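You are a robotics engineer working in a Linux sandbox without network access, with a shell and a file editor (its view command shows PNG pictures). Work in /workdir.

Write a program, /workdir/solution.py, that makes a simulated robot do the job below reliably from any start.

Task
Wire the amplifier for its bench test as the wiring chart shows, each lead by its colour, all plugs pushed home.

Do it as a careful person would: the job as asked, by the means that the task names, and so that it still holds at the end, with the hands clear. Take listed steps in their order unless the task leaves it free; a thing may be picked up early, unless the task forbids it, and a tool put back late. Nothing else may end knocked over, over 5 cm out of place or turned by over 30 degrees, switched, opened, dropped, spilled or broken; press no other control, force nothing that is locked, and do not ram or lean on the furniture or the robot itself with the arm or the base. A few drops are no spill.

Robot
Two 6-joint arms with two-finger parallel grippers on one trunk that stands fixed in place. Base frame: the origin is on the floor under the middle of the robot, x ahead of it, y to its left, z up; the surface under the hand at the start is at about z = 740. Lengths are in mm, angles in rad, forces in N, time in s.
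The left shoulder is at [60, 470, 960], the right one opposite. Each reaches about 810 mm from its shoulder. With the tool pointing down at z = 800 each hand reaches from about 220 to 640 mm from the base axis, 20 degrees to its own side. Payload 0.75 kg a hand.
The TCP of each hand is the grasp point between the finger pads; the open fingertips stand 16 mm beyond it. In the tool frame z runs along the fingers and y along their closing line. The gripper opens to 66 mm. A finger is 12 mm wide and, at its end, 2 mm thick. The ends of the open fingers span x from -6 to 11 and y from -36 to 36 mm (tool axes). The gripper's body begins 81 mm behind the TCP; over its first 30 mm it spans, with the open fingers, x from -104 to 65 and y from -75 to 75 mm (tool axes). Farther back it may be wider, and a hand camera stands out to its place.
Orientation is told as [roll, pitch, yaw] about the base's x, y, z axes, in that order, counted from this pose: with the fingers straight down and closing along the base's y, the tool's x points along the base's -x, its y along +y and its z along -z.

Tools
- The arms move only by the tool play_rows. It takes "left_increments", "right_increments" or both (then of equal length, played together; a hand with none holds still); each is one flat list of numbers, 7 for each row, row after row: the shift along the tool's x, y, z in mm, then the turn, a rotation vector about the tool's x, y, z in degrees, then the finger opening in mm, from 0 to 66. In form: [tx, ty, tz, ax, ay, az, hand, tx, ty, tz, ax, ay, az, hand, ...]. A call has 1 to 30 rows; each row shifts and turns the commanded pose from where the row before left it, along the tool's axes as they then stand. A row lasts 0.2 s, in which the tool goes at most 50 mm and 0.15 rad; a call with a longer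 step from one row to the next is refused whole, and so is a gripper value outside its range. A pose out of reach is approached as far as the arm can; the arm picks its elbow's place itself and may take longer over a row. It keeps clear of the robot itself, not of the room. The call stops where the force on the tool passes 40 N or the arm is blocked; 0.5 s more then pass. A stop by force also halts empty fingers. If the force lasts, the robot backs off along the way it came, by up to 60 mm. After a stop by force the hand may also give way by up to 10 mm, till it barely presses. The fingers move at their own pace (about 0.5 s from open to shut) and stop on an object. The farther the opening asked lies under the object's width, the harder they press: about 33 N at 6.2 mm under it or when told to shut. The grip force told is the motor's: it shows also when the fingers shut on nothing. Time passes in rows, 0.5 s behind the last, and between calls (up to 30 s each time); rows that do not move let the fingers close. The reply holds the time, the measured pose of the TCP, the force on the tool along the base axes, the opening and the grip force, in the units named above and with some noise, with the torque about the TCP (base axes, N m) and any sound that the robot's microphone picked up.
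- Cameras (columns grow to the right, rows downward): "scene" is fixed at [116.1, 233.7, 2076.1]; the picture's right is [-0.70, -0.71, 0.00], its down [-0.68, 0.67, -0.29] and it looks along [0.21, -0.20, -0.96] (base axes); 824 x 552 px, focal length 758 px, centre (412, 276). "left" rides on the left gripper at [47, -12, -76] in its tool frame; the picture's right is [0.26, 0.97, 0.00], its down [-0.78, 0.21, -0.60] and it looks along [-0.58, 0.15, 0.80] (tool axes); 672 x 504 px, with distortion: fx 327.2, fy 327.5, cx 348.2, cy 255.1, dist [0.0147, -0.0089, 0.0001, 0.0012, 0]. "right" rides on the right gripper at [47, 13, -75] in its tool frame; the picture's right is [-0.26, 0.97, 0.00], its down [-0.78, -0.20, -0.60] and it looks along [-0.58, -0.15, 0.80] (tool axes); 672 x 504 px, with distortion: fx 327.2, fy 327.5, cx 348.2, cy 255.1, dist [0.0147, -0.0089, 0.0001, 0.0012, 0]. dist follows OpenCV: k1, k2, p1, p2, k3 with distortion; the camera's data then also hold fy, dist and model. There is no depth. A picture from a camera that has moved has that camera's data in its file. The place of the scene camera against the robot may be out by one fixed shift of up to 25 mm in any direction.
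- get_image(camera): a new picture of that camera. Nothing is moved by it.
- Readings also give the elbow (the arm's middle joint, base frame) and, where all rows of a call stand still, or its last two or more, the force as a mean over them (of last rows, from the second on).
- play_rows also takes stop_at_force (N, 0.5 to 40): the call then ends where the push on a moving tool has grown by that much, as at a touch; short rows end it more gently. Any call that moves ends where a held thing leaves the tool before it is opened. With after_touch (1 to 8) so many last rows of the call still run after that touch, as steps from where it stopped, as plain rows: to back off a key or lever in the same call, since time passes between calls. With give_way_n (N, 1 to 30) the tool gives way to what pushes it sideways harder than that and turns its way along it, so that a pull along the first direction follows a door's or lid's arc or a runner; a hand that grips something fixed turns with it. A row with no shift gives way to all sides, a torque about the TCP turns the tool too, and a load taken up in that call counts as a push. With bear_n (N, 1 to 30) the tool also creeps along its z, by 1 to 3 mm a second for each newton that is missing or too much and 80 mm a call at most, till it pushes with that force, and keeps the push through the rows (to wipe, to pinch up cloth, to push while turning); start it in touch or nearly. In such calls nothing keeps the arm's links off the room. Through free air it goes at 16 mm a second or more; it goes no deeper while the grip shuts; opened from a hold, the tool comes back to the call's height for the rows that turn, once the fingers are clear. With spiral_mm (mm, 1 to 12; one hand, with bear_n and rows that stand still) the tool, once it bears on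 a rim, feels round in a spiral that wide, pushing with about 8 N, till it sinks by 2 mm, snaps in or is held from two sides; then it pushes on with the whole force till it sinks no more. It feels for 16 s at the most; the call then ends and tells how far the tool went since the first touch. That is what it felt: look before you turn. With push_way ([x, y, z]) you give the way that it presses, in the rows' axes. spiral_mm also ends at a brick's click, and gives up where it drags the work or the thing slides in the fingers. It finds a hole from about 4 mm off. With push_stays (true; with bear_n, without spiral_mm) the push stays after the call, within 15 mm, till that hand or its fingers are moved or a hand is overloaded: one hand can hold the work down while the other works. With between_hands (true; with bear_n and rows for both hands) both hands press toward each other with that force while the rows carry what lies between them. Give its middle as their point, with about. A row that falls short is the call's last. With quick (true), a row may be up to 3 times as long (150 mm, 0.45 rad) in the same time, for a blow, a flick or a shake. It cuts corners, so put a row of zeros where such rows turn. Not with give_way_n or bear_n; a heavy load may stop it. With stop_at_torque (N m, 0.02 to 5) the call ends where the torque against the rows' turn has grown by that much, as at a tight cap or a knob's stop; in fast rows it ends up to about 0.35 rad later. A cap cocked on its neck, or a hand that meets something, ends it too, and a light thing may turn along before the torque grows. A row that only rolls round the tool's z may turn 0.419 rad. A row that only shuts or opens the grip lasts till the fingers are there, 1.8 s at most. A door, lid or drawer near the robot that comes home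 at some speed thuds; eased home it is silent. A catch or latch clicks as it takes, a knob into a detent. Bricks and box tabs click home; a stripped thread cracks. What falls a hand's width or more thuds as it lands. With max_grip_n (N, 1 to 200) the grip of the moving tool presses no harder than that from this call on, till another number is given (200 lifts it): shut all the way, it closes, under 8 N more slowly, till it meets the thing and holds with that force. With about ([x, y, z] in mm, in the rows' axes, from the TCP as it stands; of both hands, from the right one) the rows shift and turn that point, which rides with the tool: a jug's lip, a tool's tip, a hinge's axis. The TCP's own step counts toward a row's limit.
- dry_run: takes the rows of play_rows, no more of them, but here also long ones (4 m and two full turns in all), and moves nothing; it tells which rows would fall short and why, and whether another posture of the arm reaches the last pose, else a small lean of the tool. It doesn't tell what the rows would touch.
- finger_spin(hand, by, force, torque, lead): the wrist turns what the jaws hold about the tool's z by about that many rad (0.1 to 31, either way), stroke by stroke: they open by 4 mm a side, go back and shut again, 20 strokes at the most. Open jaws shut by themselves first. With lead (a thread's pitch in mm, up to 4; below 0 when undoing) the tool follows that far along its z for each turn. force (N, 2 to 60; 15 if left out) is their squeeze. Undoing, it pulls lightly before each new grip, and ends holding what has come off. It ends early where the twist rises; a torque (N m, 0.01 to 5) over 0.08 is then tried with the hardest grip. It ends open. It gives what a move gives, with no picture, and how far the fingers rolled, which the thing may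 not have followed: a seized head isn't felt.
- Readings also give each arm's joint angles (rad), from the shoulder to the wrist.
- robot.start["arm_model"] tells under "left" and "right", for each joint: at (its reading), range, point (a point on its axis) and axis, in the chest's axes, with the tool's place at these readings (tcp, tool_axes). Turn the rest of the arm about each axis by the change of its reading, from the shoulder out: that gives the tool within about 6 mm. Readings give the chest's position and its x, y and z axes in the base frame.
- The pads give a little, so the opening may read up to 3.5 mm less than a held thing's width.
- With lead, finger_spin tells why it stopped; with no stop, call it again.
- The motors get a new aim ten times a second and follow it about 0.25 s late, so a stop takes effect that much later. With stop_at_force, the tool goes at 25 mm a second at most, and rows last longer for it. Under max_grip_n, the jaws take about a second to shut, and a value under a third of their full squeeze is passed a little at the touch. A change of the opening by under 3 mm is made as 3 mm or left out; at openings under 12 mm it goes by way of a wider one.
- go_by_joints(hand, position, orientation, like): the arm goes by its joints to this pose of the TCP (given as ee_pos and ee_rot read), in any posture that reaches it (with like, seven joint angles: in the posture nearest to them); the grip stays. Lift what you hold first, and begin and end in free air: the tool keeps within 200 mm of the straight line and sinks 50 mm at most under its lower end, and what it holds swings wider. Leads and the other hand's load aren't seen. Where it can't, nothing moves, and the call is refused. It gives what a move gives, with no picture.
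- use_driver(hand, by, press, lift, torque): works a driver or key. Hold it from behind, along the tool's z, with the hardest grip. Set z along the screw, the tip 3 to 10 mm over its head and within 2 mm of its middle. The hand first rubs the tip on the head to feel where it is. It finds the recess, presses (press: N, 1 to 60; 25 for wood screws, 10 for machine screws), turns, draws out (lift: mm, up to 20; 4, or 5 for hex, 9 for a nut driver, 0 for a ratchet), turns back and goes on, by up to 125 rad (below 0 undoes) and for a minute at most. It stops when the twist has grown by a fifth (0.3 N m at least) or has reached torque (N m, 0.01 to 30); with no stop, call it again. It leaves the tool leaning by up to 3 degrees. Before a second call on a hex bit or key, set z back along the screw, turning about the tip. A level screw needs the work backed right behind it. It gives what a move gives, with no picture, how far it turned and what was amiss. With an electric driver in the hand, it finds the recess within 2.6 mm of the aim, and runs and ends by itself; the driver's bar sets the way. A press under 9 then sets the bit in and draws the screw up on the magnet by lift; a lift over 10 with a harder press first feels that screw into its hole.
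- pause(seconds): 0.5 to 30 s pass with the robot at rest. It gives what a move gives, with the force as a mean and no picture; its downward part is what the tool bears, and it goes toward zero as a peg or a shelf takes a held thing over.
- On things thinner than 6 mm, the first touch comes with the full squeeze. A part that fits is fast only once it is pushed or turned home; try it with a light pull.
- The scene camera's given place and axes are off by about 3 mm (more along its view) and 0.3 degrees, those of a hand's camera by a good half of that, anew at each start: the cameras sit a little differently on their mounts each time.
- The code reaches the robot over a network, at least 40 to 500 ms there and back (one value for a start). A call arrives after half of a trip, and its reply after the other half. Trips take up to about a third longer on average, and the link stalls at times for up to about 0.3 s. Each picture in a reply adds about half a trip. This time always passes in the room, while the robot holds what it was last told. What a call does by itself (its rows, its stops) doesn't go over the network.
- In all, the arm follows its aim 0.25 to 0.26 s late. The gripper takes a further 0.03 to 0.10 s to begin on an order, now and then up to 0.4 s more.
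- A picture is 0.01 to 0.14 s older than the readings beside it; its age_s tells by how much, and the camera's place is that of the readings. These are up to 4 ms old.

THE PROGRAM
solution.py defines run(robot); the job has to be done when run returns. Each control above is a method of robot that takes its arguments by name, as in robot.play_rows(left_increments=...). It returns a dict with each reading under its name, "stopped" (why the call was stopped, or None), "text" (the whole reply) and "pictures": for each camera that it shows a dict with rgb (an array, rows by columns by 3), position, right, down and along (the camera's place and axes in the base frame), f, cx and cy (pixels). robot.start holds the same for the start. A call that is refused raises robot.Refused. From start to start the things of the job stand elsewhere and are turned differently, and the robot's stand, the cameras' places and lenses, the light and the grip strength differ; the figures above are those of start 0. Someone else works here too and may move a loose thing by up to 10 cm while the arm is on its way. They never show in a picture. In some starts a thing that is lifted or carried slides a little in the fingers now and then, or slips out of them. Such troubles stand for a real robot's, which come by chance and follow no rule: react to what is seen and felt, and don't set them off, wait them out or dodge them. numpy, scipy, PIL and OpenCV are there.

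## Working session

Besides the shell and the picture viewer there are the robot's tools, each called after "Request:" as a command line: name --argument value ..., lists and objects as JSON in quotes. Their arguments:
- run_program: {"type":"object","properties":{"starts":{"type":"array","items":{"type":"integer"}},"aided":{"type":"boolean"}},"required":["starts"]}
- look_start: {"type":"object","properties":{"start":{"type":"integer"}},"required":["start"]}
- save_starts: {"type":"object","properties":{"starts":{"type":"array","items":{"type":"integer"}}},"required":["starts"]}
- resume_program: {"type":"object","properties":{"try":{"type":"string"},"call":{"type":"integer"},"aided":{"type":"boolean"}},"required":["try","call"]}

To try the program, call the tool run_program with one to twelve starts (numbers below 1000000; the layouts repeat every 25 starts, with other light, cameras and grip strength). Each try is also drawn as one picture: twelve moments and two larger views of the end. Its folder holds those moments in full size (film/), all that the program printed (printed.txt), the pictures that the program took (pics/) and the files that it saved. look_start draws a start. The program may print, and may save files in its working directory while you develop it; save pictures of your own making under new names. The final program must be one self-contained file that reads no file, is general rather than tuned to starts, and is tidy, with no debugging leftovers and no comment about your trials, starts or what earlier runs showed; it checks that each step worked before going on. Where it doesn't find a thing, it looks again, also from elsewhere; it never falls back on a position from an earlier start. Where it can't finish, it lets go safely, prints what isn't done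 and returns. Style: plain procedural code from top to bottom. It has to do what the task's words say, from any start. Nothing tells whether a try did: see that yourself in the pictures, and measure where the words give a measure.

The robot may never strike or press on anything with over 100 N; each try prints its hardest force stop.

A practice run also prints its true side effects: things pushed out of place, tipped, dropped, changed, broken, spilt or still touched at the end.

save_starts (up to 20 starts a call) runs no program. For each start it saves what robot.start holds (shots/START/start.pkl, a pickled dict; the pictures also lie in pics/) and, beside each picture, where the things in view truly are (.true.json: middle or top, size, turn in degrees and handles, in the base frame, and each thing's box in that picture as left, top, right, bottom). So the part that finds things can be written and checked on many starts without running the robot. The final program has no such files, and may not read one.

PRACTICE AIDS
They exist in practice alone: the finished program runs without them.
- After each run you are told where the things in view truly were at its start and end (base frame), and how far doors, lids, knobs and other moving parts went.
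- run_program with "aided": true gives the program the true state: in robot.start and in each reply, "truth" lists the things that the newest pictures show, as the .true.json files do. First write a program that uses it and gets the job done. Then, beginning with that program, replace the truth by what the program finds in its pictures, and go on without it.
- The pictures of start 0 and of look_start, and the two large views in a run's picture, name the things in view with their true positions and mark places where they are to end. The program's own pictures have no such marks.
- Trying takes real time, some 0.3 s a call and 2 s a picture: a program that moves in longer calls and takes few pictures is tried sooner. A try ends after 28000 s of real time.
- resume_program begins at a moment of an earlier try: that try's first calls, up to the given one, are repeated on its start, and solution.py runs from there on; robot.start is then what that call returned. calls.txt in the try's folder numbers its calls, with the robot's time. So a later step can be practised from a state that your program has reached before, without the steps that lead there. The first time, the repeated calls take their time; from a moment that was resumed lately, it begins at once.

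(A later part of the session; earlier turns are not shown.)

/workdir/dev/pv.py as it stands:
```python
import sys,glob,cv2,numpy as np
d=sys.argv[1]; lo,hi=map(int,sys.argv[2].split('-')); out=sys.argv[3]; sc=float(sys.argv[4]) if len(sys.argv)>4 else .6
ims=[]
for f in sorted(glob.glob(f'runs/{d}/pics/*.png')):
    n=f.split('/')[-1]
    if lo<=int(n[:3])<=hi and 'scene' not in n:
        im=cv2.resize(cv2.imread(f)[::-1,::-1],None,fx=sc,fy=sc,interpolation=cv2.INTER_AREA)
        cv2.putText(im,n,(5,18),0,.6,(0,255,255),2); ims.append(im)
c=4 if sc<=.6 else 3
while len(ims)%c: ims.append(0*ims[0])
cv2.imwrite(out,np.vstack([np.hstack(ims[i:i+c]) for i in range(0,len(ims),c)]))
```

View /workdir/v/a.png

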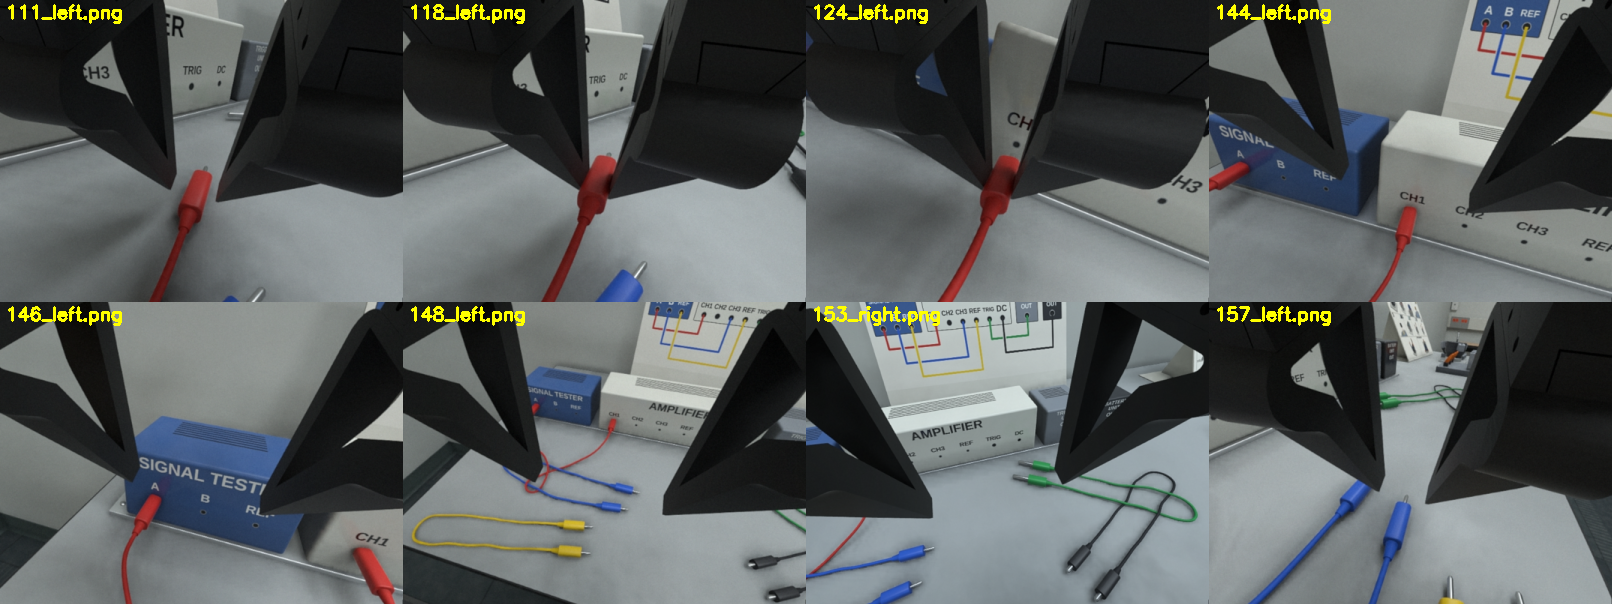

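View /workdir/v/b.png

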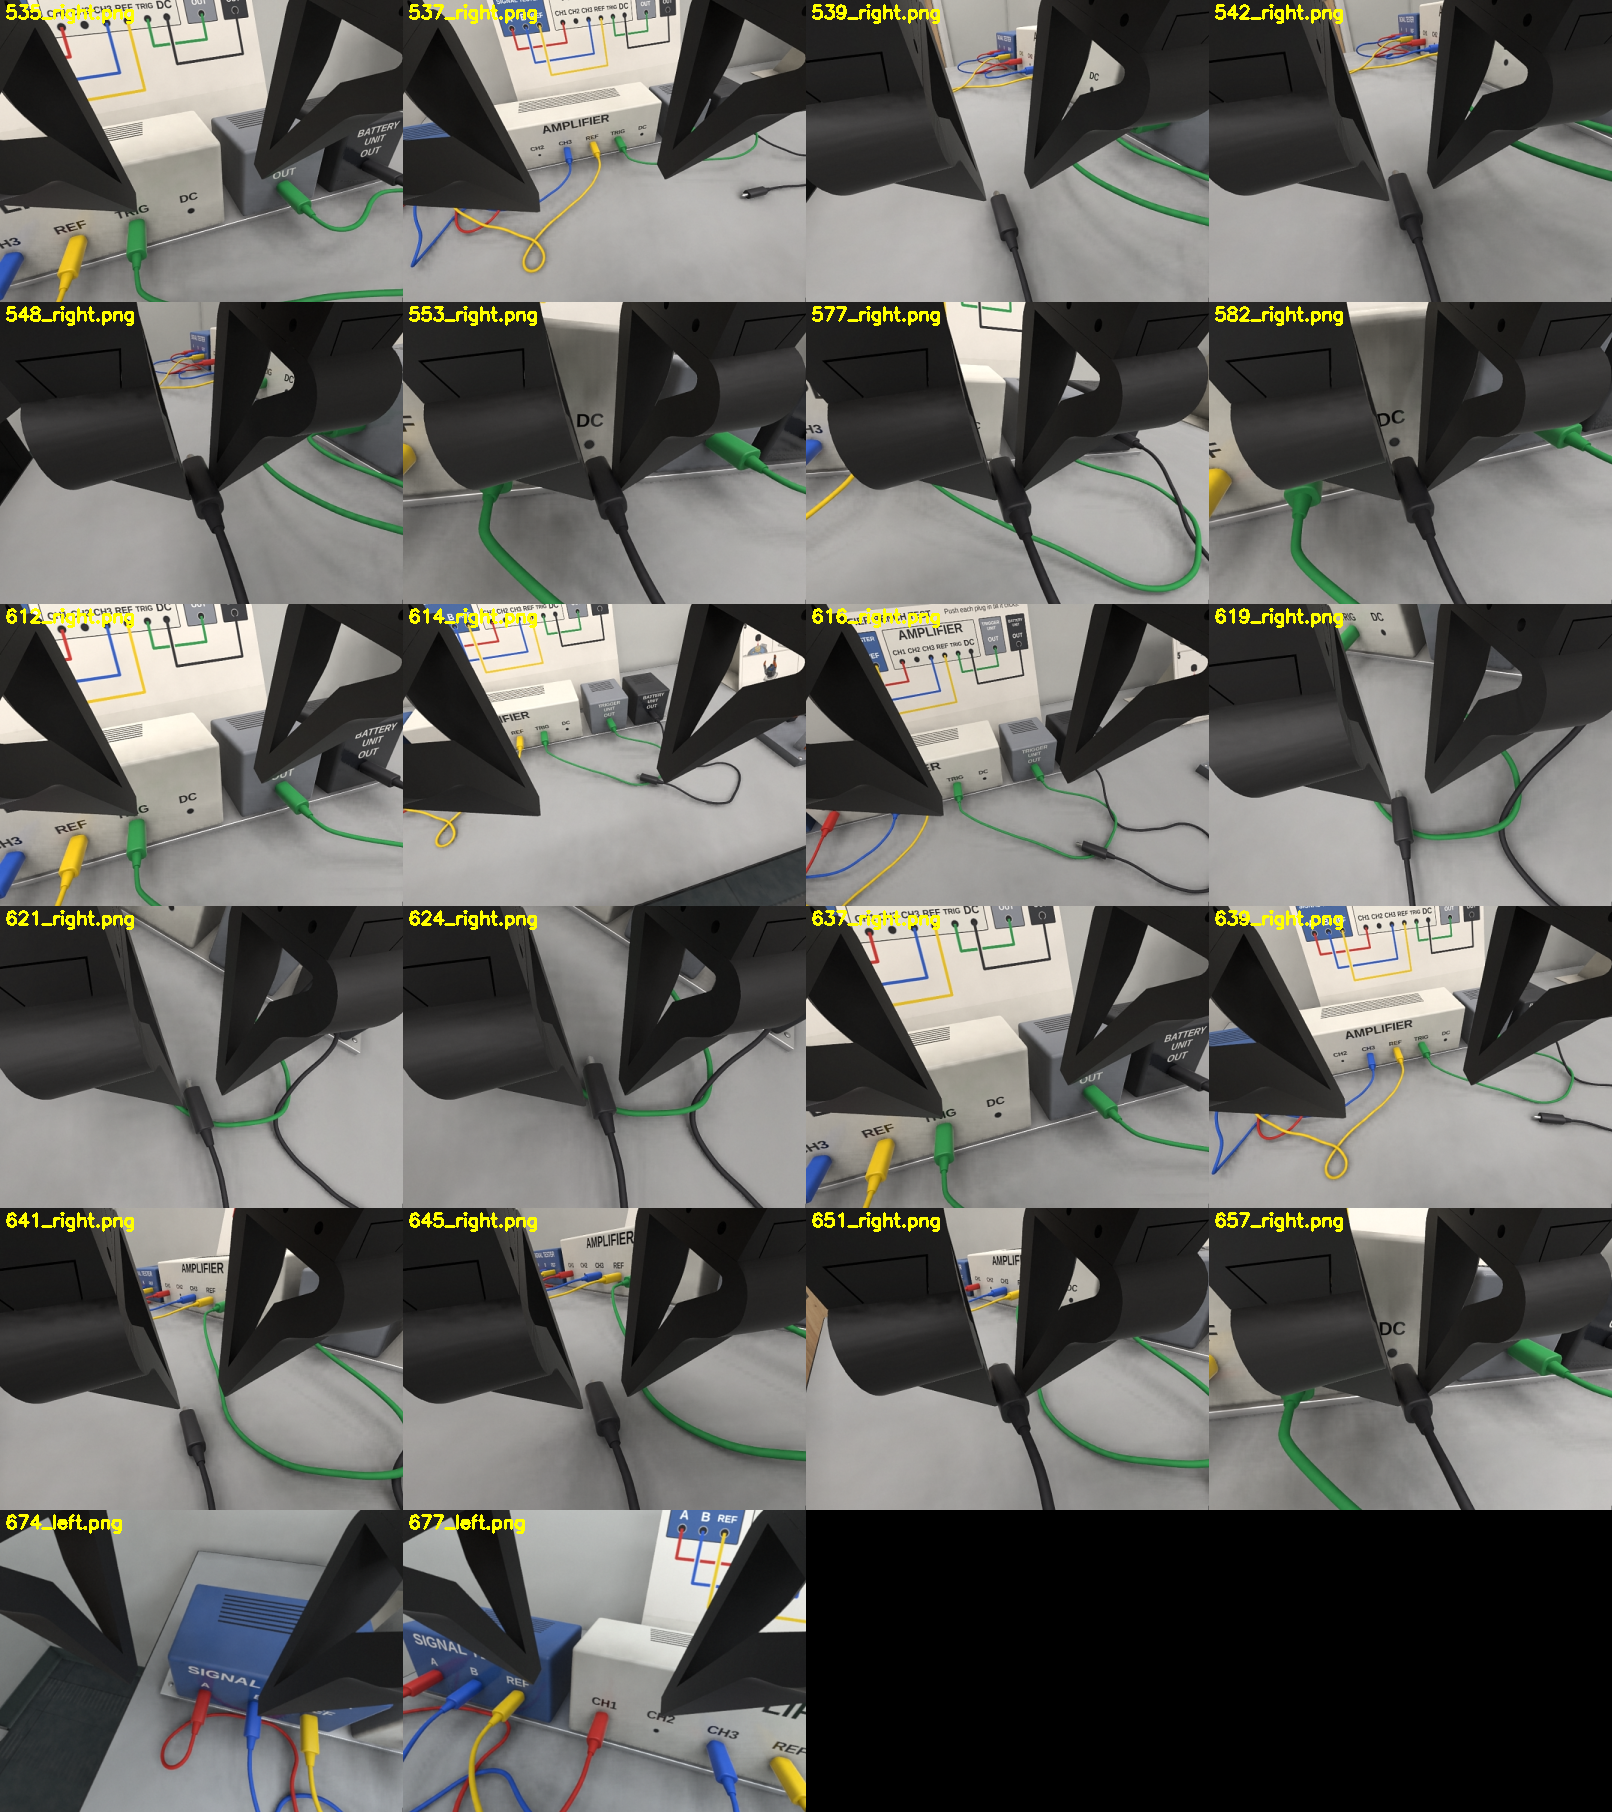

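View /workdir/v/c.png

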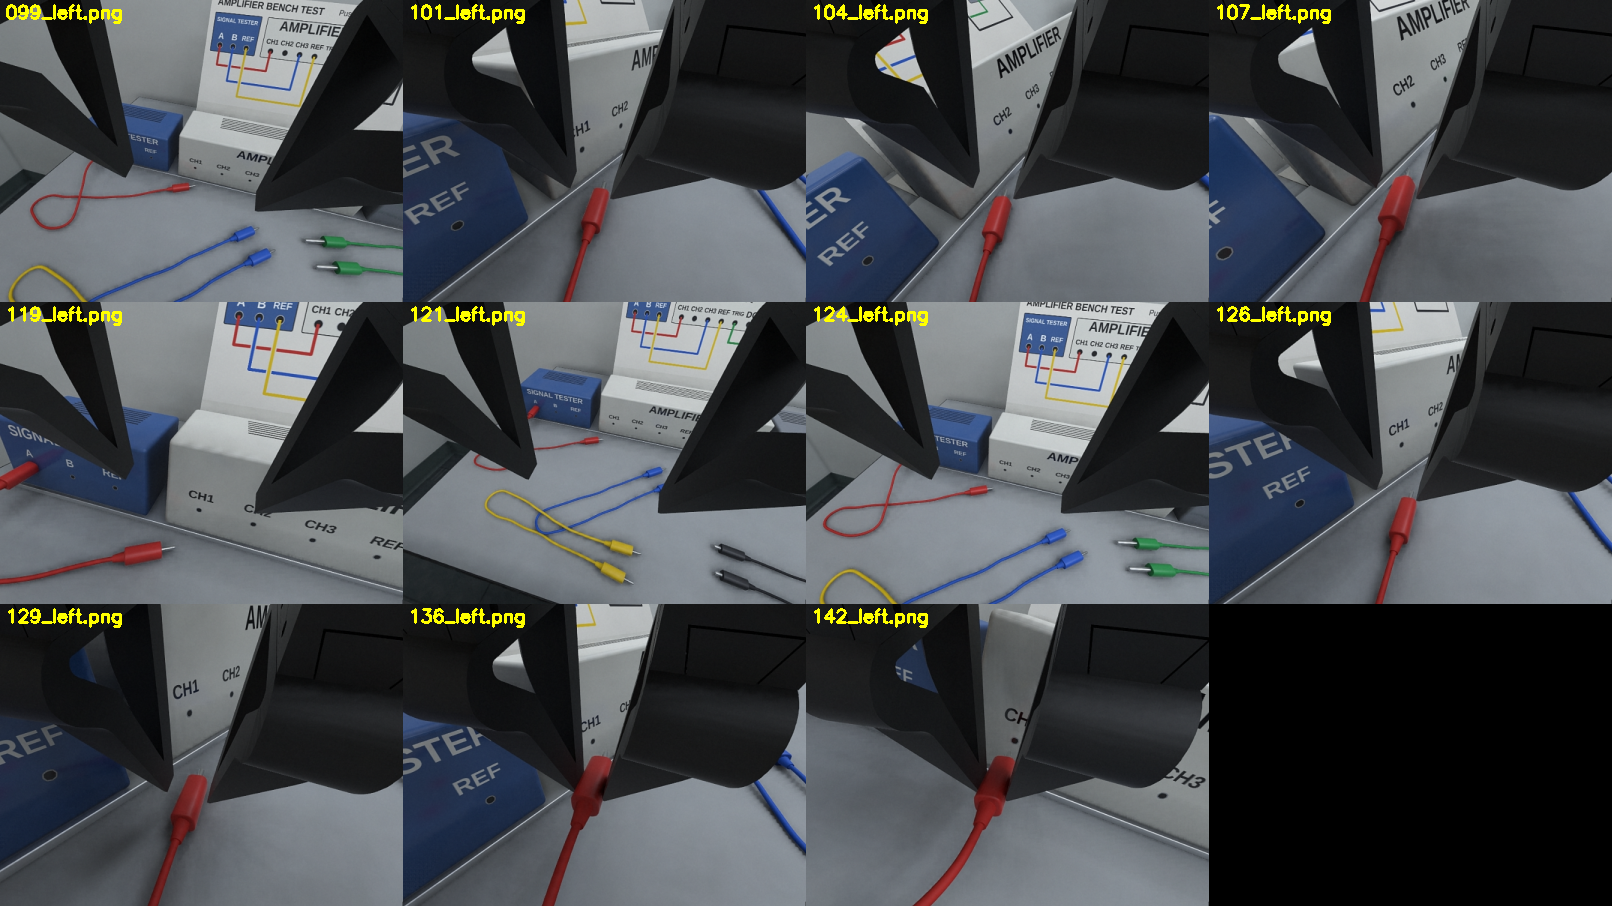

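Request:
run_program --starts '[700007,500005,107,149,157,182,155,180,162,165,166,158]'

```text
start 700007: the program ran to its end; ended at 711 s after 519 calls; force stops 0; side effects: none; picture: runs/036_start700007/film.png
truly, at the start (base frame, mm): red lead middle [513.0, -50.0, 743.0]; red plug middle [482.0, -186.0, 746.0], turned -24.0 degrees; red plug middle [451.0, -165.0, 746.0], turned 137.0 degrees; blue lead middle [368.0, 157.0, 743.0]; blue plug middle [383.0, 19.0, 746.0], turned 169.0 degrees; blue plug middle [345.0, 20.0, 746.0], turned 8.0 degrees; yellow lead middle [286.0, 37.0, 743.0]; yellow plug middle [335.0, -93.0, 746.0], turned 23.0 degrees; yellow plug middle [298.0, -101.0, 746.0], turned 23.0 degrees; green lead middle [465.0, -447.0, 743.0]; green plug middle [524.0, -313.0, 747.0], turned -10.0 degrees; green plug middle [488.0, -302.0, 747.0], turned 157.0 degrees; black lead middle [306.0, -378.0, 743.0]; black plug middle [346.0, -248.0, 746.0], turned 0.0 degrees; black plug middle [309.0, -242.0, 746.0], turned 160.0 degrees; wiring chart middle [755.0, -214.0, 891.0], turned -93.0 degrees
truly, at the end (base frame, mm): red lead middle [503.0, 118.0, 755.0]; red plug middle [541.0, 20.0, 778.0], turned 88.0 degrees; red plug middle [541.0, 210.0, 778.0], turned -93.0 degrees; blue lead middle [437.0, 67.0, 765.0]; blue plug middle [541.0, 160.0, 778.0], turned -168.0 degrees; blue plug middle [541.0, -84.0, 778.0], turned -92.0 degrees; yellow lead middle [438.0, -12.0, 762.0]; yellow plug middle [541.0, -136.0, 778.0], turned -94.0 degrees; yellow plug middle [541.0, 110.0, 778.0], turned 93.0 degrees; green lead middle [416.0, -291.0, 758.0]; green plug middle [549.0, -340.0, 778.0], turned -87.0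 degrees; green plug middle [549.0, -188.0, 778.0], turned 86.0 degrees; black lead middle [415.0, -345.0, 757.0]; black plug middle [538.0, -446.0, 777.0], turned -82.0 degrees; black plug middle [539.0, -240.0, 778.0], turned -87.0 degrees; finger link middle [368.0, -685.0, 778.0], turned 90.0 degrees
All ten plugs are home.

start 500005: the program ran to its end; ended at 1189 s after 675 calls; force stops 0; side effects: none; picture: runs/036_start500005/film.png
truly, at the start (base frame, mm): red lead middle [492.0, 173.0, 743.0]; red plug middle [517.0, 38.0, 746.0], turned 12.0 degrees; red plug middle [479.0, 36.0, 746.0], turned 11.0 degrees; blue lead middle [475.0, 82.0, 743.0]; blue plug middle [517.0, -49.0, 746.0], turned 180.0 degrees; blue plug middle [479.0, -56.0, 746.0], turned 19.0 degrees; yellow lead middle [366.0, 183.0, 743.0]; yellow plug middle [321.0, 53.0, 746.0], turned -17.0 degrees; yellow plug middle [287.0, 70.0, 746.0], turned -17.0 degrees; green lead middle [525.0, -328.0, 743.0]; green plug middle [505.0, -181.0, 747.0], turned 37.0 degrees; green plug middle [473.0, -201.0, 747.0], turned -155.0 degrees; black lead middle [395.0, -440.0, 743.0]; black plug middle [406.0, -305.0, 746.0], turned 13.0 degrees; black plug middle [368.0, -307.0, 746.0], turned 173.0 degrees
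truly, at the end (base frame, mm): red lead middle [459.0, 133.0, 764.0]; red plug middle [541.0, 210.0, 778.0], turned 87.0 degrees; red plug middle [541.0, 20.0, 778.0], turned 89.0 degrees; blue lead middle [439.0, 33.0, 760.0]; blue plug middle [541.0, -84.0, 778.0], turned -92.0 degrees; blue plug middle [541.0, 160.0, 778.0], turned 103.0 degrees; yellow lead middle [438.0, -13.0, 761.0]; yellow plug middle [541.0, -136.0, 778.0], turned -91.0 degrees; yellow plug middle [541.0, 110.0, 778.0], turned 92.0 degrees; green lead middle [422.0, -272.0, 754.0]; green plug middle [549.0, -188.0, 778.0], turned -77.0 degrees; green plug middle [549.0, -340.0, 778.0], turned -88.0 degrees; black lead middle [416.0, -344.0, 757.0]; black plug middle [539.0, -445.0, 778.0], turned -90.0 degrees; black plug middle [539.0, -240.0, 778.0], turned -86.0 degrees; finger link middle [368.0, -685.0, 778.0], turned 90.0 degrees
the red plug isn't where it was
the red plug isn't where it was
the red plug isn't where it was
the red plug isn't where it was
All ten plugs are home.

start 107: the program ran to its end; ended at 939 s after 587 calls; force stops 0; side effects: none; picture: runs/036_start107/film.png
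truly, at the start (base frame, mm): red lead middle [513.0, -50.0, 743.0]; red plug middle [482.0, -186.0, 746.0], turned -24.0 degrees; red plug middle [451.0, -165.0, 746.0], turned 137.0 degrees; blue lead middle [368.0, 157.0, 743.0]; blue plug middle [383.0, 19.0, 746.0], turned 169.0 degrees; blue plug middle [345.0, 20.0, 746.0], turned 8.0 degrees; yellow lead middle [286.0, 37.0, 743.0]; yellow plug middle [335.0, -93.0, 746.0], turned 23.0 degrees; yellow plug middle [298.0, -101.0, 746.0], turned 23.0 degrees; green lead middle [465.0, -447.0, 743.0]; green plug middle [524.0, -313.0, 747.0], turned -10.0 degrees; green plug middle [488.0, -302.0, 747.0], turned 157.0 degrees; black lead middle [306.0, -378.0, 743.0]; black plug middle [346.0, -248.0, 746.0], turned 0.0 degrees; black plug middle [309.0, -242.0, 746.0], turned 160.0 degrees
truly, at the end (base frame, mm): red lead middle [504.0, 117.0, 753.0]; red plug middle [541.0, 20.0, 778.0], turned 89.0 degrees; red plug middle [541.0, 210.0, 778.0], turned 137.0 degrees; blue lead middle [436.0, 67.0, 764.0]; blue plug middle [541.0, 160.0, 778.0], turned 151.0 degrees; blue plug middle [541.0, -84.0, 778.0], turned -92.0 degrees; yellow lead middle [438.0, -12.0, 761.0]; yellow plug middle [541.0, -136.0, 778.0], turned -97.0 degrees; yellow plug middle [541.0, 110.0, 778.0], turned 92.0 degrees; green lead middle [437.0, -320.0, 757.0]; green plug middle [549.0, -340.0, 778.0], turned -88.0 degrees; green plug middle [549.0, -188.0, 778.0], turned -88.0 degrees; black lead middle [416.0, -345.0, 755.0]; black plug middle [538.0, -445.0, 777.0], turned -75.0 degrees; black plug middle [539.0, -240.0, 778.0], turned -87.0 degrees; finger link middle [368.0, -685.0, 778.0], turned 90.0 degrees
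All ten plugs are home.

start 149: the program ran to its end; ended at 776 s after 467 calls; force stops 0; side effects: none; picture: runs/036_start149/film.png
truly, at the start (base frame, mm): red lead middle [451.0, 165.0, 744.0]; red plug middle [506.0, 36.0, 746.0], turned -175.0 degrees; red plug middle [462.0, 29.0, 746.0], turned -167.0 degrees; blue lead middle [471.0, 156.0, 743.0]; blue plug middle [415.0, 30.0, 747.0], turned -126.0 degrees; blue plug middle [384.0, 51.0, 746.0], turned -16.0 degrees; yellow lead middle [254.0, 54.0, 743.0]; yellow plug middle [310.0, -72.0, 746.0], turned 26.0 degrees; yellow plug middle [273.0, -83.0, 746.0], turned -174.0 degrees; green lead middle [475.0, -247.0, 743.0]; green plug middle [479.0, -101.0, 747.0], turned 12.0 degrees; green plug middle [441.0, -105.0, 747.0], turned 180.0 degrees; black lead middle [335.0, -278.0, 743.0]; black plug middle [395.0, -156.0, 746.0], turned -8.0 degrees; black plug middle [359.0, -144.0, 746.0], turned 151.0 degrees
truly, at the end (base frame, mm): red lead middle [450.0, 148.0, 756.0]; red plug middle [541.0, 70.0, 778.0], turned 109.0 degrees; red plug middle [541.0, 260.0, 778.0], turned -92.0 degrees; blue lead middle [437.0, 97.0, 758.0]; blue plug middle [541.0, -33.0, 778.0], turned 88.0 degrees; blue plug middle [541.0, 210.0, 778.0], turned -113.0 degrees; yellow lead middle [421.0, 36.0, 758.0]; yellow plug middle [541.0, 160.0, 778.0], turned -102.0 degrees; yellow plug middle [541.0, -87.0, 778.0], turned -88.0 degrees; green lead middle [458.0, -256.0, 767.0]; green plug middle [549.0, -138.0, 778.0], turned -90.0 degrees; green plug middle [549.0, -290.0, 778.0], turned -90.0 degrees; black lead middle [420.0, -304.0, 757.0]; black plug middle [539.0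, -395.0, 778.0], turned -88.0 degrees; black plug middle [539.0, -190.0, 778.0], turned 57.0 degrees; finger link middle [368.0, -635.0, 778.0], turned 90.0 degrees
All ten plugs are home.

start 157: the program ran to its end; ended at 786 s after 524 calls; force stops 0; side effects: none; picture: runs/036_start157/film.png
truly, at the start (base frame, mm): red lead middle [513.0, -50.0, 743.0]; red plug middle [482.0, -186.0, 746.0], turned -24.0 degrees; red plug middle [451.0, -165.0, 746.0], turned 137.0 degrees; blue lead middle [368.0, 157.0, 743.0]; blue plug middle [383.0, 19.0, 746.0], turned 169.0 degrees; blue plug middle [345.0, 20.0, 746.0], turned 8.0 degrees; yellow lead middle [286.0, 37.0, 743.0]; yellow plug middle [335.0, -93.0, 746.0], turned 23.0 degrees; yellow plug middle [298.0, -101.0, 746.0], turned 23.0 degrees; green lead middle [465.0, -447.0, 743.0]; green plug middle [524.0, -313.0, 747.0], turned -10.0 degrees; green plug middle [488.0, -302.0, 747.0], turned 157.0 degrees; black lead middle [306.0, -378.0, 743.0]; black plug middle [346.0, -248.0, 746.0], turned 0.0 degrees; black plug middle [309.0, -242.0, 746.0], turned 160.0 degrees; wiring chart middle [755.0, -214.0, 891.0], turned -93.0 degrees
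truly, at the end (base frame, mm): red lead middle [496.0, 121.0, 762.0]; red plug middle [540.0, 20.0, 778.0], turned -91.0 degrees; red plug middle [541.0, 210.0, 778.0], turned -96.0 degrees; blue lead middle [490.0, 97.0, 772.0]; blue plug middle [541.0, 160.0, 778.0], turned 103.0 degrees; blue plug middle [541.0, -84.0, 778.0], turned -92.0 degrees; yellow lead middle [438.0, -11.0, 761.0]; yellow plug middle [541.0, -136.0, 778.0], turned -158.0 degrees; yellow plug middle [541.0, 110.0, 778.0], turned 87.0 degrees; green lead middle [437.0, -320.0, 757.0]; green plug middle [549.0, -340.0, 778.0], turned -89.0 degrees; green plug middle [549.0, -188.0, 778.0], turned -89.0 degrees; black lead middle [416.0, -345.0, 756.0]; black plug middle [539.0, -445.0, 778.0], turned -89.0 degrees; black plug middle [539.0, -240.0, 778.0], turned -86.0 degrees; finger link middle [368.0, -685.0, 778.0], turned 90.0 degrees
All ten plugs are home.

start 182: the program ran to its end; ended at 759 s after 535 calls; force stops 0; side effects: none; picture: runs/036_start182/film.png
truly, at the start (base frame, mm): red lead middle [513.0, -50.0, 743.0]; red plug middle [482.0, -186.0, 746.0], turned -24.0 degrees; red plug middle [451.0, -165.0, 746.0], turned 137.0 degrees; blue lead middle [368.0, 157.0, 743.0]; blue plug middle [383.0, 19.0, 746.0], turned 169.0 degrees; blue plug middle [345.0, 20.0, 746.0], turned 8.0 degrees; yellow lead middle [286.0, 37.0, 743.0]; yellow plug middle [335.0, -93.0, 746.0], turned 23.0 degrees; yellow plug middle [298.0, -101.0, 746.0], turned 23.0 degrees; green lead middle [465.0, -447.0, 743.0]; green plug middle [524.0, -313.0, 747.0], turned -10.0 degrees; green plug middle [488.0, -302.0, 747.0], turned 157.0 degrees; black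 lead middle [306.0, -378.0, 743.0]; black plug middle [346.0, -248.0, 746.0], turned 0.0 degrees; black plug middle [309.0, -242.0, 746.0], turned 160.0 degrees
truly, at the end (base frame, mm): red lead middle [504.0, 114.0, 755.0]; red plug middle [540.0, 20.0, 778.0], turned 89.0 degrees; red plug middle [541.0, 210.0, 778.0], turned -95.0 degrees; blue lead middle [437.0, 71.0, 766.0]; blue plug middle [541.0, 160.0, 778.0], turned -129.0 degrees; blue plug middle [541.0, -84.0, 778.0], turned -92.0 degrees; yellow lead middle [438.0, -12.0, 762.0]; yellow plug middle [541.0, -136.0, 778.0], turned 97.0 degrees; yellow plug middle [541.0, 110.0, 778.0], turned 89.0 degrees; green lead middle [428.0, -312.0, 756.0]; green plug middle [549.0, -340.0, 778.0], turned -88.0 degrees; green plug middle [549.0, -188.0, 778.0], turned -89.0 degrees; black lead middle [416.0, -343.0, 755.0]; black plug middle [538.0, -445.0, 778.0], turned -87.0 degrees; black plug middle [538.0, -240.0, 777.0], turned -77.0 degrees; finger link middle [368.0, -685.0, 778.0], turned 90.0 degrees
All ten plugs are home.

start 155: the program ran to its end; ended at 999 s after 703 calls; force stops 1, the hardest at 40 N; side effects: none; picture: runs/036_start155/film.png
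truly, at the start (base frame, mm): red lead middle [492.0, 173.0, 743.0]; red plug middle [517.0, 38.0, 746.0], turned 12.0 degrees; red plug middle [479.0, 36.0, 746.0], turned 11.0 degrees; blue lead middle [475.0, 83.0, 743.0]; blue plug middle [517.0, -49.0, 746.0], turned 180.0 degrees; blue plug middle [479.0, -56.0, 746.0], turned 19.0 degrees; yellow lead middle [366.0, 183.0, 743.0]; yellow plug middle [321.0, 53.0, 746.0], turned -17.0 degrees; yellow plug middle [287.0, 70.0, 746.0], turned -17.0 degrees; green lead middle [525.0, -327.0, 743.0]; green plug middle [505.0, -181.0, 747.0], turned 37.0 degrees; green plug middle [473.0, -201.0, 747.0], turned -155.0 degrees; black lead middle [395.0, -440.0, 743.0]; black plug middle [406.0, -304.0, 746.0], turned 13.0 degrees; black plug middle [368.0, -307.0, 746.0], turned 173.0 degrees; wiring chart middle [761.0, -140.0, 891.0], turned -88.0 degrees
truly, at the end (base frame, mm): red lead middle [456.0, 136.0, 762.0]; red plug middle [541.0, 210.0, 778.0], turned 92.0 degrees; red plug middle [540.0, 20.0, 778.0], turned 89.0 degrees; blue lead middle [456.0, 54.0, 768.0]; blue plug middle [541.0, -85.0, 778.0], turned -88.0 degrees; blue plug middle [541.0, 160.0, 778.0], turned 99.0 degrees; yellow lead middle [440.0, -13.0, 759.0]; yellow plug middle [541.0, -136.0, 778.0], turned -83.0 degrees; yellow plug middle [541.0, 110.0, 778.0], turned 91.0 degrees; green lead middle [427.0, -284.0, 755.0]; green plug middle [549.0, -188.0, 778.0], turned 42.0 degrees; green plug middle [549.0, -340.0, 778.0], turned -89.0 degrees; black lead middle [415.0, -345.0, 759.0]; black plug middle [539.0, -445.0, 778.0], turned -90.0 degrees; black plug middle [539.0, -240.0, 778.0], turned -89.0 degrees; finger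 link middle [369.0, -685.0, 778.0], turned 90.0 degrees
stopped in row 13 (left hand): the force on the tool passed its limit at 40 N (the readings are from after the stop); the commanded pose is now the measured one
All ten plugs are home.

start 180: the program ran to its end; ended at 1105 s after 666 calls; force stops 1, the hardest at 40 N; side effects: none; picture: runs/036_start180/film.png
truly, at the start (base frame, mm): red lead middle [492.0, 173.0, 743.0]; red plug middle [517.0, 38.0, 746.0], turned 12.0 degrees; red plug middle [479.0, 36.0, 746.0], turned 11.0 degrees; blue lead middle [475.0, 82.0, 743.0]; blue plug middle [517.0, -49.0, 746.0], turned 180.0 degrees; blue plug middle [479.0, -56.0, 746.0], turned 19.0 degrees; yellow lead middle [366.0, 183.0, 743.0]; yellow plug middle [321.0, 53.0, 746.0], turned -17.0 degrees; yellow plug middle [287.0, 70.0, 746.0], turned -17.0 degrees; green lead middle [525.0, -328.0, 743.0]; green plug middle [505.0, -181.0, 747.0], turned 37.0 degrees; green plug middle [473.0, -201.0, 747.0], turned -155.0 degrees; black lead middle [395.0, -440.0, 743.0]; black plug middle [406.0, -305.0, 746.0], turned 13.0 degrees; black plug middle [368.0, -307.0, 746.0], turned 173.0 degrees
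truly, at the end (base frame, mm): red lead middle [471.0, 155.0, 756.0]; red plug middle [541.0, 20.0, 778.0], turned 89.0 degrees; red plug middle [541.0, 210.0, 778.0], turned -99.0 degrees; blue lead middle [459.0, 77.0, 766.0]; blue plug middle [541.0, -85.0, 778.0], turned -89.0 degrees; blue plug middle [541.0, 160.0, 778.0], turned 95.0 degrees; yellow lead middle [439.0, -12.0, 759.0]; yellow plug middle [541.0, -136.0, 778.0], turned -92.0 degrees; yellow plug middle [541.0, 110.0, 778.0], turned 93.0 degrees; green lead middle [425.0, -288.0, 755.0]; green plug middle [549.0, -188.0, 778.0], turned 87.0 degrees; green plug middle [549.0, -340.0, 778.0], turned -90.0 degrees; black lead middle [416.0, -345.0, 757.0]; black plug middle [539.0, -445.0, 778.0], turned -90.0 degrees; black plug middle [539.0, -240.0, 778.0], turned -87.0 degrees; finger link middle [368.0, -685.0, 778.0], turned 90.0 degrees
stopped in row 11 (left hand): the force on the tool passed its limit at 40 N (the readings are from after the stop); the commanded pose is now the measured one
All ten plugs are home.

start 162: the program ran to its end; ended at 868 s after 575 calls; force stops 0; side effects: none; picture: runs/036_start162/film.png
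truly, at the start (base frame, mm): red lead middle [523.0, 129.0, 743.0]; red plug middle [511.0, -11.0, 746.0], turned -15.0 degrees; red plug middle [477.0, 5.0, 746.0], turned 145.0 degrees; blue lead middle [452.0, -1.0, 743.0]; blue plug middle [421.0, -137.0, 746.0], turned 134.0 degrees; blue plug middle [391.0, -114.0, 746.0], turned -28.0 degrees; yellow lead middle [290.0, 75.0, 743.0]; yellow plug middle [331.0, -57.0, 746.0], turned 20.0 degrees; yellow plug middle [294.0, -63.0, 746.0], turned 20.0 degrees; green lead middle [529.0, -310.0, 743.0]; green plug middle [531.0, -162.0, 747.0], turned 23.0 degrees; green plug middle [495.0, -173.0, 747.0], turned -170.0 degrees; black lead middle [382.0, -365.0, 743.0]; black plug middle [409.0, -232.0, 746.0], turned 7.0 degrees; black plug middle [371.0, -230.0, 746.0], turned 166.0 degrees
truly, at the end (base frame, mm): red lead middle [499.0, 148.0, 758.0]; red plug middle [541.0, 210.0, 778.0], turned -94.0 degrees; red plug middle [541.0, 20.0, 778.0], turned 89.0 degrees; blue lead middle [493.0, 64.0, 756.0]; blue plug middle [541.0, -84.0, 778.0], turned -94.0 degrees; blue plug middle [541.0, 160.0, 778.0], turned 95.0 degrees; yellow lead middle [439.0, -13.0, 759.0]; yellow plug middle [541.0, -136.0, 778.0], turned -94.0 degrees; yellow plug middle [541.0, 110.0, 778.0], turned 90.0 degrees; green lead middle [433.0, -280.0, 756.0]; green plug middle [549.0, -188.0, 778.0], turned -1.0 degrees; green plug middle [549.0, -340.0, 778.0], turned -90.0 degrees; black lead middle [429.0, -341.0, 755.0]; black plug middle [539.0, -240.0, 777.0], turned -83.0 degrees; black plug middle [539.0, -445.0, 778.0], turned -89.0 degrees; finger link middle [368.0, -685.0, 778.0], turned 90.0 degrees
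All ten plugs are home.

start 165: the program ran to its end; ended at 819 s after 542 calls; force stops 0; side effects: none; picture: runs/036_start165/film.png
truly, at the start (base frame, mm): red lead middle [480.0, 2.0, 743.0]; red plug middle [539.0, -121.0, 746.0], turned 31.0 degrees; red plug middle [504.0, -135.0, 746.0], turned -168.0 degrees; blue lead middle [420.0, 185.0, 743.0]; blue plug middle [428.0, 47.0, 746.0], turned 166.0 degrees; blue plug middle [390.0, 50.0, 746.0], turned 5.0 degrees; yellow lead middle [304.0, 85.0, 743.0]; yellow plug middle [306.0, -53.0, 746.0], turned 3.0 degrees; yellow plug middle [268.0, -48.0, 746.0], turned 3.0 degrees; green lead middle [478.0, -451.0, 743.0]; green plug middle [524.0, -313.0, 747.0], turned -4.0 degrees; green plug middle [487.0, -305.0, 747.0], turned 163.0 degrees; black lead middle [335.0, -238.0, 743.0]; black plug middle [425.0, -135.0, 746.0], turned -23.0 degrees; black plug middle [393.0, -115.0, 746.0], turned 137.0 degrees
truly, at the end (base frame, mm): red lead middle [500.0, 129.0, 754.0]; red plug middle [541.0, 20.0, 778.0], turned 89.0 degrees; red plug middle [541.0, 210.0, 778.0], turned -166.0 degrees; blue lead middle [439.0, 37.0, 759.0]; blue plug middle [541.0, -84.0, 778.0], turned -88.0 degrees; blue plug middle [541.0, 160.0, 778.0], turned 180.0 degrees; yellow lead middle [439.0, -13.0, 759.0]; yellow plug middle [541.0, -136.0, 778.0], turned -159.0 degrees; yellow plug middle [541.0, 110.0, 778.0], turned 94.0 degrees; green lead middle [411.0, -262.0, 755.0]; green plug middle [549.0, -340.0, 778.0], turned -89.0 degrees; green plug middle [549.0, -188.0, 778.0], turned 84.0 degrees; black lead middle [416.0, -344.0, 756.0]; black plug middle [538.0, -445.0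, 777.0], turned -79.0 degrees; black plug middle [539.0, -240.0, 778.0], turned -89.0 degrees; finger link middle [368.0, -685.0, 778.0], turned 90.0 degrees
All ten plugs are home.

start 166: the program ran to its end; ended at 971 s after 573 calls; force stops 0; side effects: none; picture: runs/036_start166/film.png
truly, at the start (base frame, mm): red lead middle [502.0, 85.0, 743.0]; red plug middle [486.0, -51.0, 746.0], turned -4.0 degrees; red plug middle [448.0, -41.0, 746.0], turned 3.0 degrees; blue lead middle [494.0, -35.0, 743.0]; blue plug middle [491.0, -165.0, 746.0], turned 152.0 degrees; blue plug middle [450.0, -173.0, 746.0], turned 165.0 degrees; yellow lead middle [377.0, 47.0, 743.0]; yellow plug middle [315.0, -76.0, 746.0], turned -25.0 degrees; yellow plug middle [283.0, -54.0, 746.0], turned -25.0 degrees; green lead middle [484.0, -406.0, 743.0]; green plug middle [494.0, -260.0, 747.0], turned 10.0 degrees; green plug middle [457.0, -262.0, 747.0], turned 177.0 degrees; black lead middle [302.0, -406.0, 743.0]; black plug middle [389.0, -300.0, 746.0], turned -21.0 degrees; black plug middle [356.0, -281.0, 746.0], turned 138.0 degrees
truly, at the end (base frame, mm): red lead middle [504.0, 123.0, 756.0]; red plug middle [541.0, 210.0, 778.0], turned -91.0 degrees; red plug middle [541.0, 20.0, 778.0], turned 90.0 degrees; blue lead middle [498.0, 65.0, 759.0]; blue plug middle [541.0, -85.0, 778.0], turned -87.0 degrees; blue plug middle [541.0, 160.0, 778.0], turned 68.0 degrees; yellow lead middle [446.0, -12.0, 760.0]; yellow plug middle [541.0, -136.0, 778.0], turned -121.0 degrees; yellow plug middle [541.0, 110.0, 778.0], turned 91.0 degrees; green lead middle [431.0, -305.0, 755.0]; green plug middle [549.0, -340.0, 778.0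], turned -90.0 degrees; green plug middle [549.0, -188.0, 778.0], turned -17.0 degrees; black lead middle [427.0, -348.0, 760.0]; black plug middle [539.0, -240.0, 778.0], turned -91.0 degrees; black plug middle [539.0, -445.0, 778.0], turned -88.0 degrees; finger link middle [368.0, -685.0, 778.0], turned 90.0 degrees
All ten plugs are home.

start 158: the program ran to its end; ended at 811 s after 555 calls; force stops 0; side effects: none; picture: runs/036_start158/film.png
truly, at the start (base frame, mm): red lead middle [519.0, 102.0, 743.0]; red plug middle [546.0, -33.0, 746.0], turned 13.0 degrees; red plug middle [508.0, -35.0, 746.0], turned 174.0 degrees; blue lead middle [360.0, -30.0, 743.0]; blue plug middle [432.0, -148.0, 746.0], turned -166.0 degrees; blue plug middle [397.0, -164.0, 746.0], turned 33.0 degrees; yellow lead middle [296.0, 134.0, 743.0]; yellow plug middle [298.0, -5.0, 746.0], turned 3.0 degrees; yellow plug middle [261.0, 0.0, 746.0], turned 3.0 degrees; green lead middle [476.0, -390.0, 743.0]; green plug middle [527.0, -253.0, 747.0], turned -6.0 degrees; green plug middle [490.0, -245.0, 747.0], turned 161.0 degrees; black lead middle [301.0, -287.0, 743.0]; black plug middle [317.0, -152.0, 746.0], turned 11.0 degrees; black plug middle [279.0, -153.0, 746.0], turned 171.0 degrees; wiring chart middle [762.0, -100.0, 891.0], turned -89.0 degrees
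truly, at the end (base frame, mm): red lead middle [497.0, 162.0, 756.0]; red plug middle [541.0, 20.0, 778.0], turned 89.0 degrees; red plug middle [541.0, 210.0, 778.0], turned 92.0 degrees; blue lead middle [477.0, 72.0, 761.0]; blue plug middle [541.0, -84.0, 778.0], turned -88.0 degrees; blue plug middle [541.0, 160.0, 778.0], turned 85.0 degrees; yellow lead middle [421.0, -13.0, 757.0]; yellow plug middle [541.0, 110.0, 778.0], turned 90.0 degrees; yellow plug middle [541.0, -136.0, 778.0], turned 105.0 degrees; green lead middle [421.0, -268.0, 755.0]; green plug middle [549.0, -188.0, 778.0], turned 99.0 degrees; green plug middle [549.0, -340.0, 778.0], turned -90.0 degrees; black lead middle [415.0, -345.0, 757.0]; black plug middle [539.0, -445.0, 778.0], turned -89.0 degrees; black plug middle [538.0, -240.0, 777.0], turned -77.0 degrees; finger link middle [368.0, -685.0, 778.0], turned 90.0 degrees
All ten plugs are home.
```

```bash
cd /workdir && for r in 036_start155 036_start180; do echo $r; grep "go_by" runs/$r/calls.txt | tr '\n' ';'; echo; python3 - $r <<'EOF'
import sys,glob
r=sys.argv[1]
calls=[l.split() for l in open(f'runs/{r}/calls.txt')]
im=[c for c in calls if c[3]=='get_image']
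pics=[f.split('/')[-1][:-4] for f in sorted(glob.glob(f'runs/{r}/pics/*.png'))][3:]
print(' '.join(f"{p[:5]}@c{c[0]}" for p,c in zip(pics,im)))
EOF
done
```

```text
036_start155
1 1.1 s go_by_joints;3 3.7 s go_by_joints;293 403.4 s go_by_joints;404 557.9 s go_by_joints;
006_l@c5 008_l@c7 011_l@c9 013_l@c11 016_l@c13 018_l@c15 022_r@c18 025_r@c20 027_r@c22 030_r@c24 032_r@c26 035_r@c28 037_r@c30 039_r@c32 042_r@c34 046_l@c37 048_l@c39 052_r@c42 055_r@c44 058_r@c46 061_r@c49 077_r@c62 080_r@c64 082_r@c66 086_r@c69 093_r@c75 099_r@c80 127_r@c105 130_r@c107 132_r@c109 136_r@c112 153_r@c127 155_r@c129 157_r@c131 161_r@c134 167_r@c140 173_r@c145 200_l@c170 204_r@c173 207_l@c176 210_l@c179 217_l@c185 223_l@c190 245_r@c211 249_l@c214 252_r@c217 256_r@c220 273_r@c236 275_r@c238 277_r@c240 280_r@c243 287_r@c249 292_r@c254 313_l@c274 315_l@c276 318_l@c278 320_l@c280 322_l@c282 325_l@c285 331_l@c291 342_l@c301 344_l@c303 346_l@c305 348_l@c307 352_l@c310 358_l@c316 363_l@c321 384_l@c341 386_l@c343 389_l@c345 391_l@c347 393_l@c349 396_l@c352 410_l@c365 412_l@c367 414_l@c369 417_l@c372 423_l@c378 429_l@c383 453_r@c406 455_r@c408 457_r@c410 459_r@c412 461_r@c414 464_r@c417 470_r@c423 477_r@c429 498_r@c450 501_r@c452 503_r@c454 505_r@c456 507_r@c458 510_r@c461 524_r@c474 526_r@c476 528_r@c478 531_r@c481 537_r@c487 542_r@c492 560_l@c509 562_l@c511 564_l@c513 567_l@c516 573_l@c522 579_l@c527 600_r@c548 603_l@c551 606_l@c553 609_l@c556 623_r@c570 626_l@c573 629_r@c576 633_r@c579 646_r@c592 649_l@c595 652_r@c598 654_r@c600 658_r@c603 673_r@c618 675_r@c620 677_r@c622 680_r@c625 686_r@c631 691_r@c636 711_l@c655 713_l@c657 716_r@c660 719_l@c663 745_r@c688 747_r@c690 749_r@c692 752_l@c695 754_l@c697 757_r@c700 759_r@c702
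036_start180
1 1.2 s go_by_joints;3 4.4 s go_by_joints;286 460.8 s go_by_joints;379 617.3 s go_by_joints;
006_l@c5 008_l@c7 011_l@c9 013_l@c11 016_l@c13 018_l@c15 022_r@c18 025_r@c20 027_r@c22 030_r@c24 032_r@c26 035_r@c28 037_r@c30 040_r@c32 042_r@c34 046_l@c37 049_l@c39 053_r@c42 055_r@c44 058_r@c46 061_r@c49 078_r@c62 080_r@c64 083_r@c66 086_r@c69 093_r@c75 099_r@c80 127_r@c104 129_r@c106 132_r@c108 135_r@c111 152_r@c126 154_r@c128 157_r@c130 160_r@c133 166_r@c139 172_r@c144 201_l@c170 204_r@c173 208_l@c176 211_l@c179 217_l@c185 223_l@c190 243_r@c209 246_r@c211 248_r@c213 251_r@c216 267_r@c231 269_r@c233 272_r@c235 275_r@c238 281_r@c244 286_r@c249 310_l@c271 312_l@c273 314_l@c275 317_l@c278 324_l@c284 334_l@c294 337_l@c296 339_l@c298 341_l@c300 343_l@c302 346_l@c305 362_l@c320 364_l@c322 366_l@c324 370_l@c327 376_l@c333 381_l@c338 401_l@c357 403_l@c359 405_l@c361 408_l@c364 422_l@c377 426_r@c381 430_l@c384 433_l@c387 439_l@c393 444_l@c398 466_r@c419 468_r@c421 470_r@c423 472_r@c425 475_r@c427 477_r@c429 480_r@c432 495_r@c447 498_r@c449 500_r@c451 503_r@c454 509_r@c460 514_r@c465 533_r@c483 535_r@c485 537_r@c487 539_r@c489 542_r@c492 548_r@c498 554_r@c503 574_l@c523 576_l@c525 578_l@c527 582_l@c530 588_l@c536 593_l@c541 614_r@c561 617_l@c564 619_l@c566 622_l@c569 636_r@c583 640_l@c586 643_r@c589 646_r@c592 652_r@c598 657_r@c603 677_l@c622 679_l@c624 682_r@c627 685_l@c630 707_r@c651 709_r@c653 711_r@c655 714_l@c658 716_l@c660 719_r@c663 721_r@c665
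```

```bash
cd /workdir && python3 dev/pv.py 036_start155 313-363 v/a.png 0.6; python3 dev/pv.py 036_start180 310-381 v/b.png 0.6
```

```text
(no output)
```

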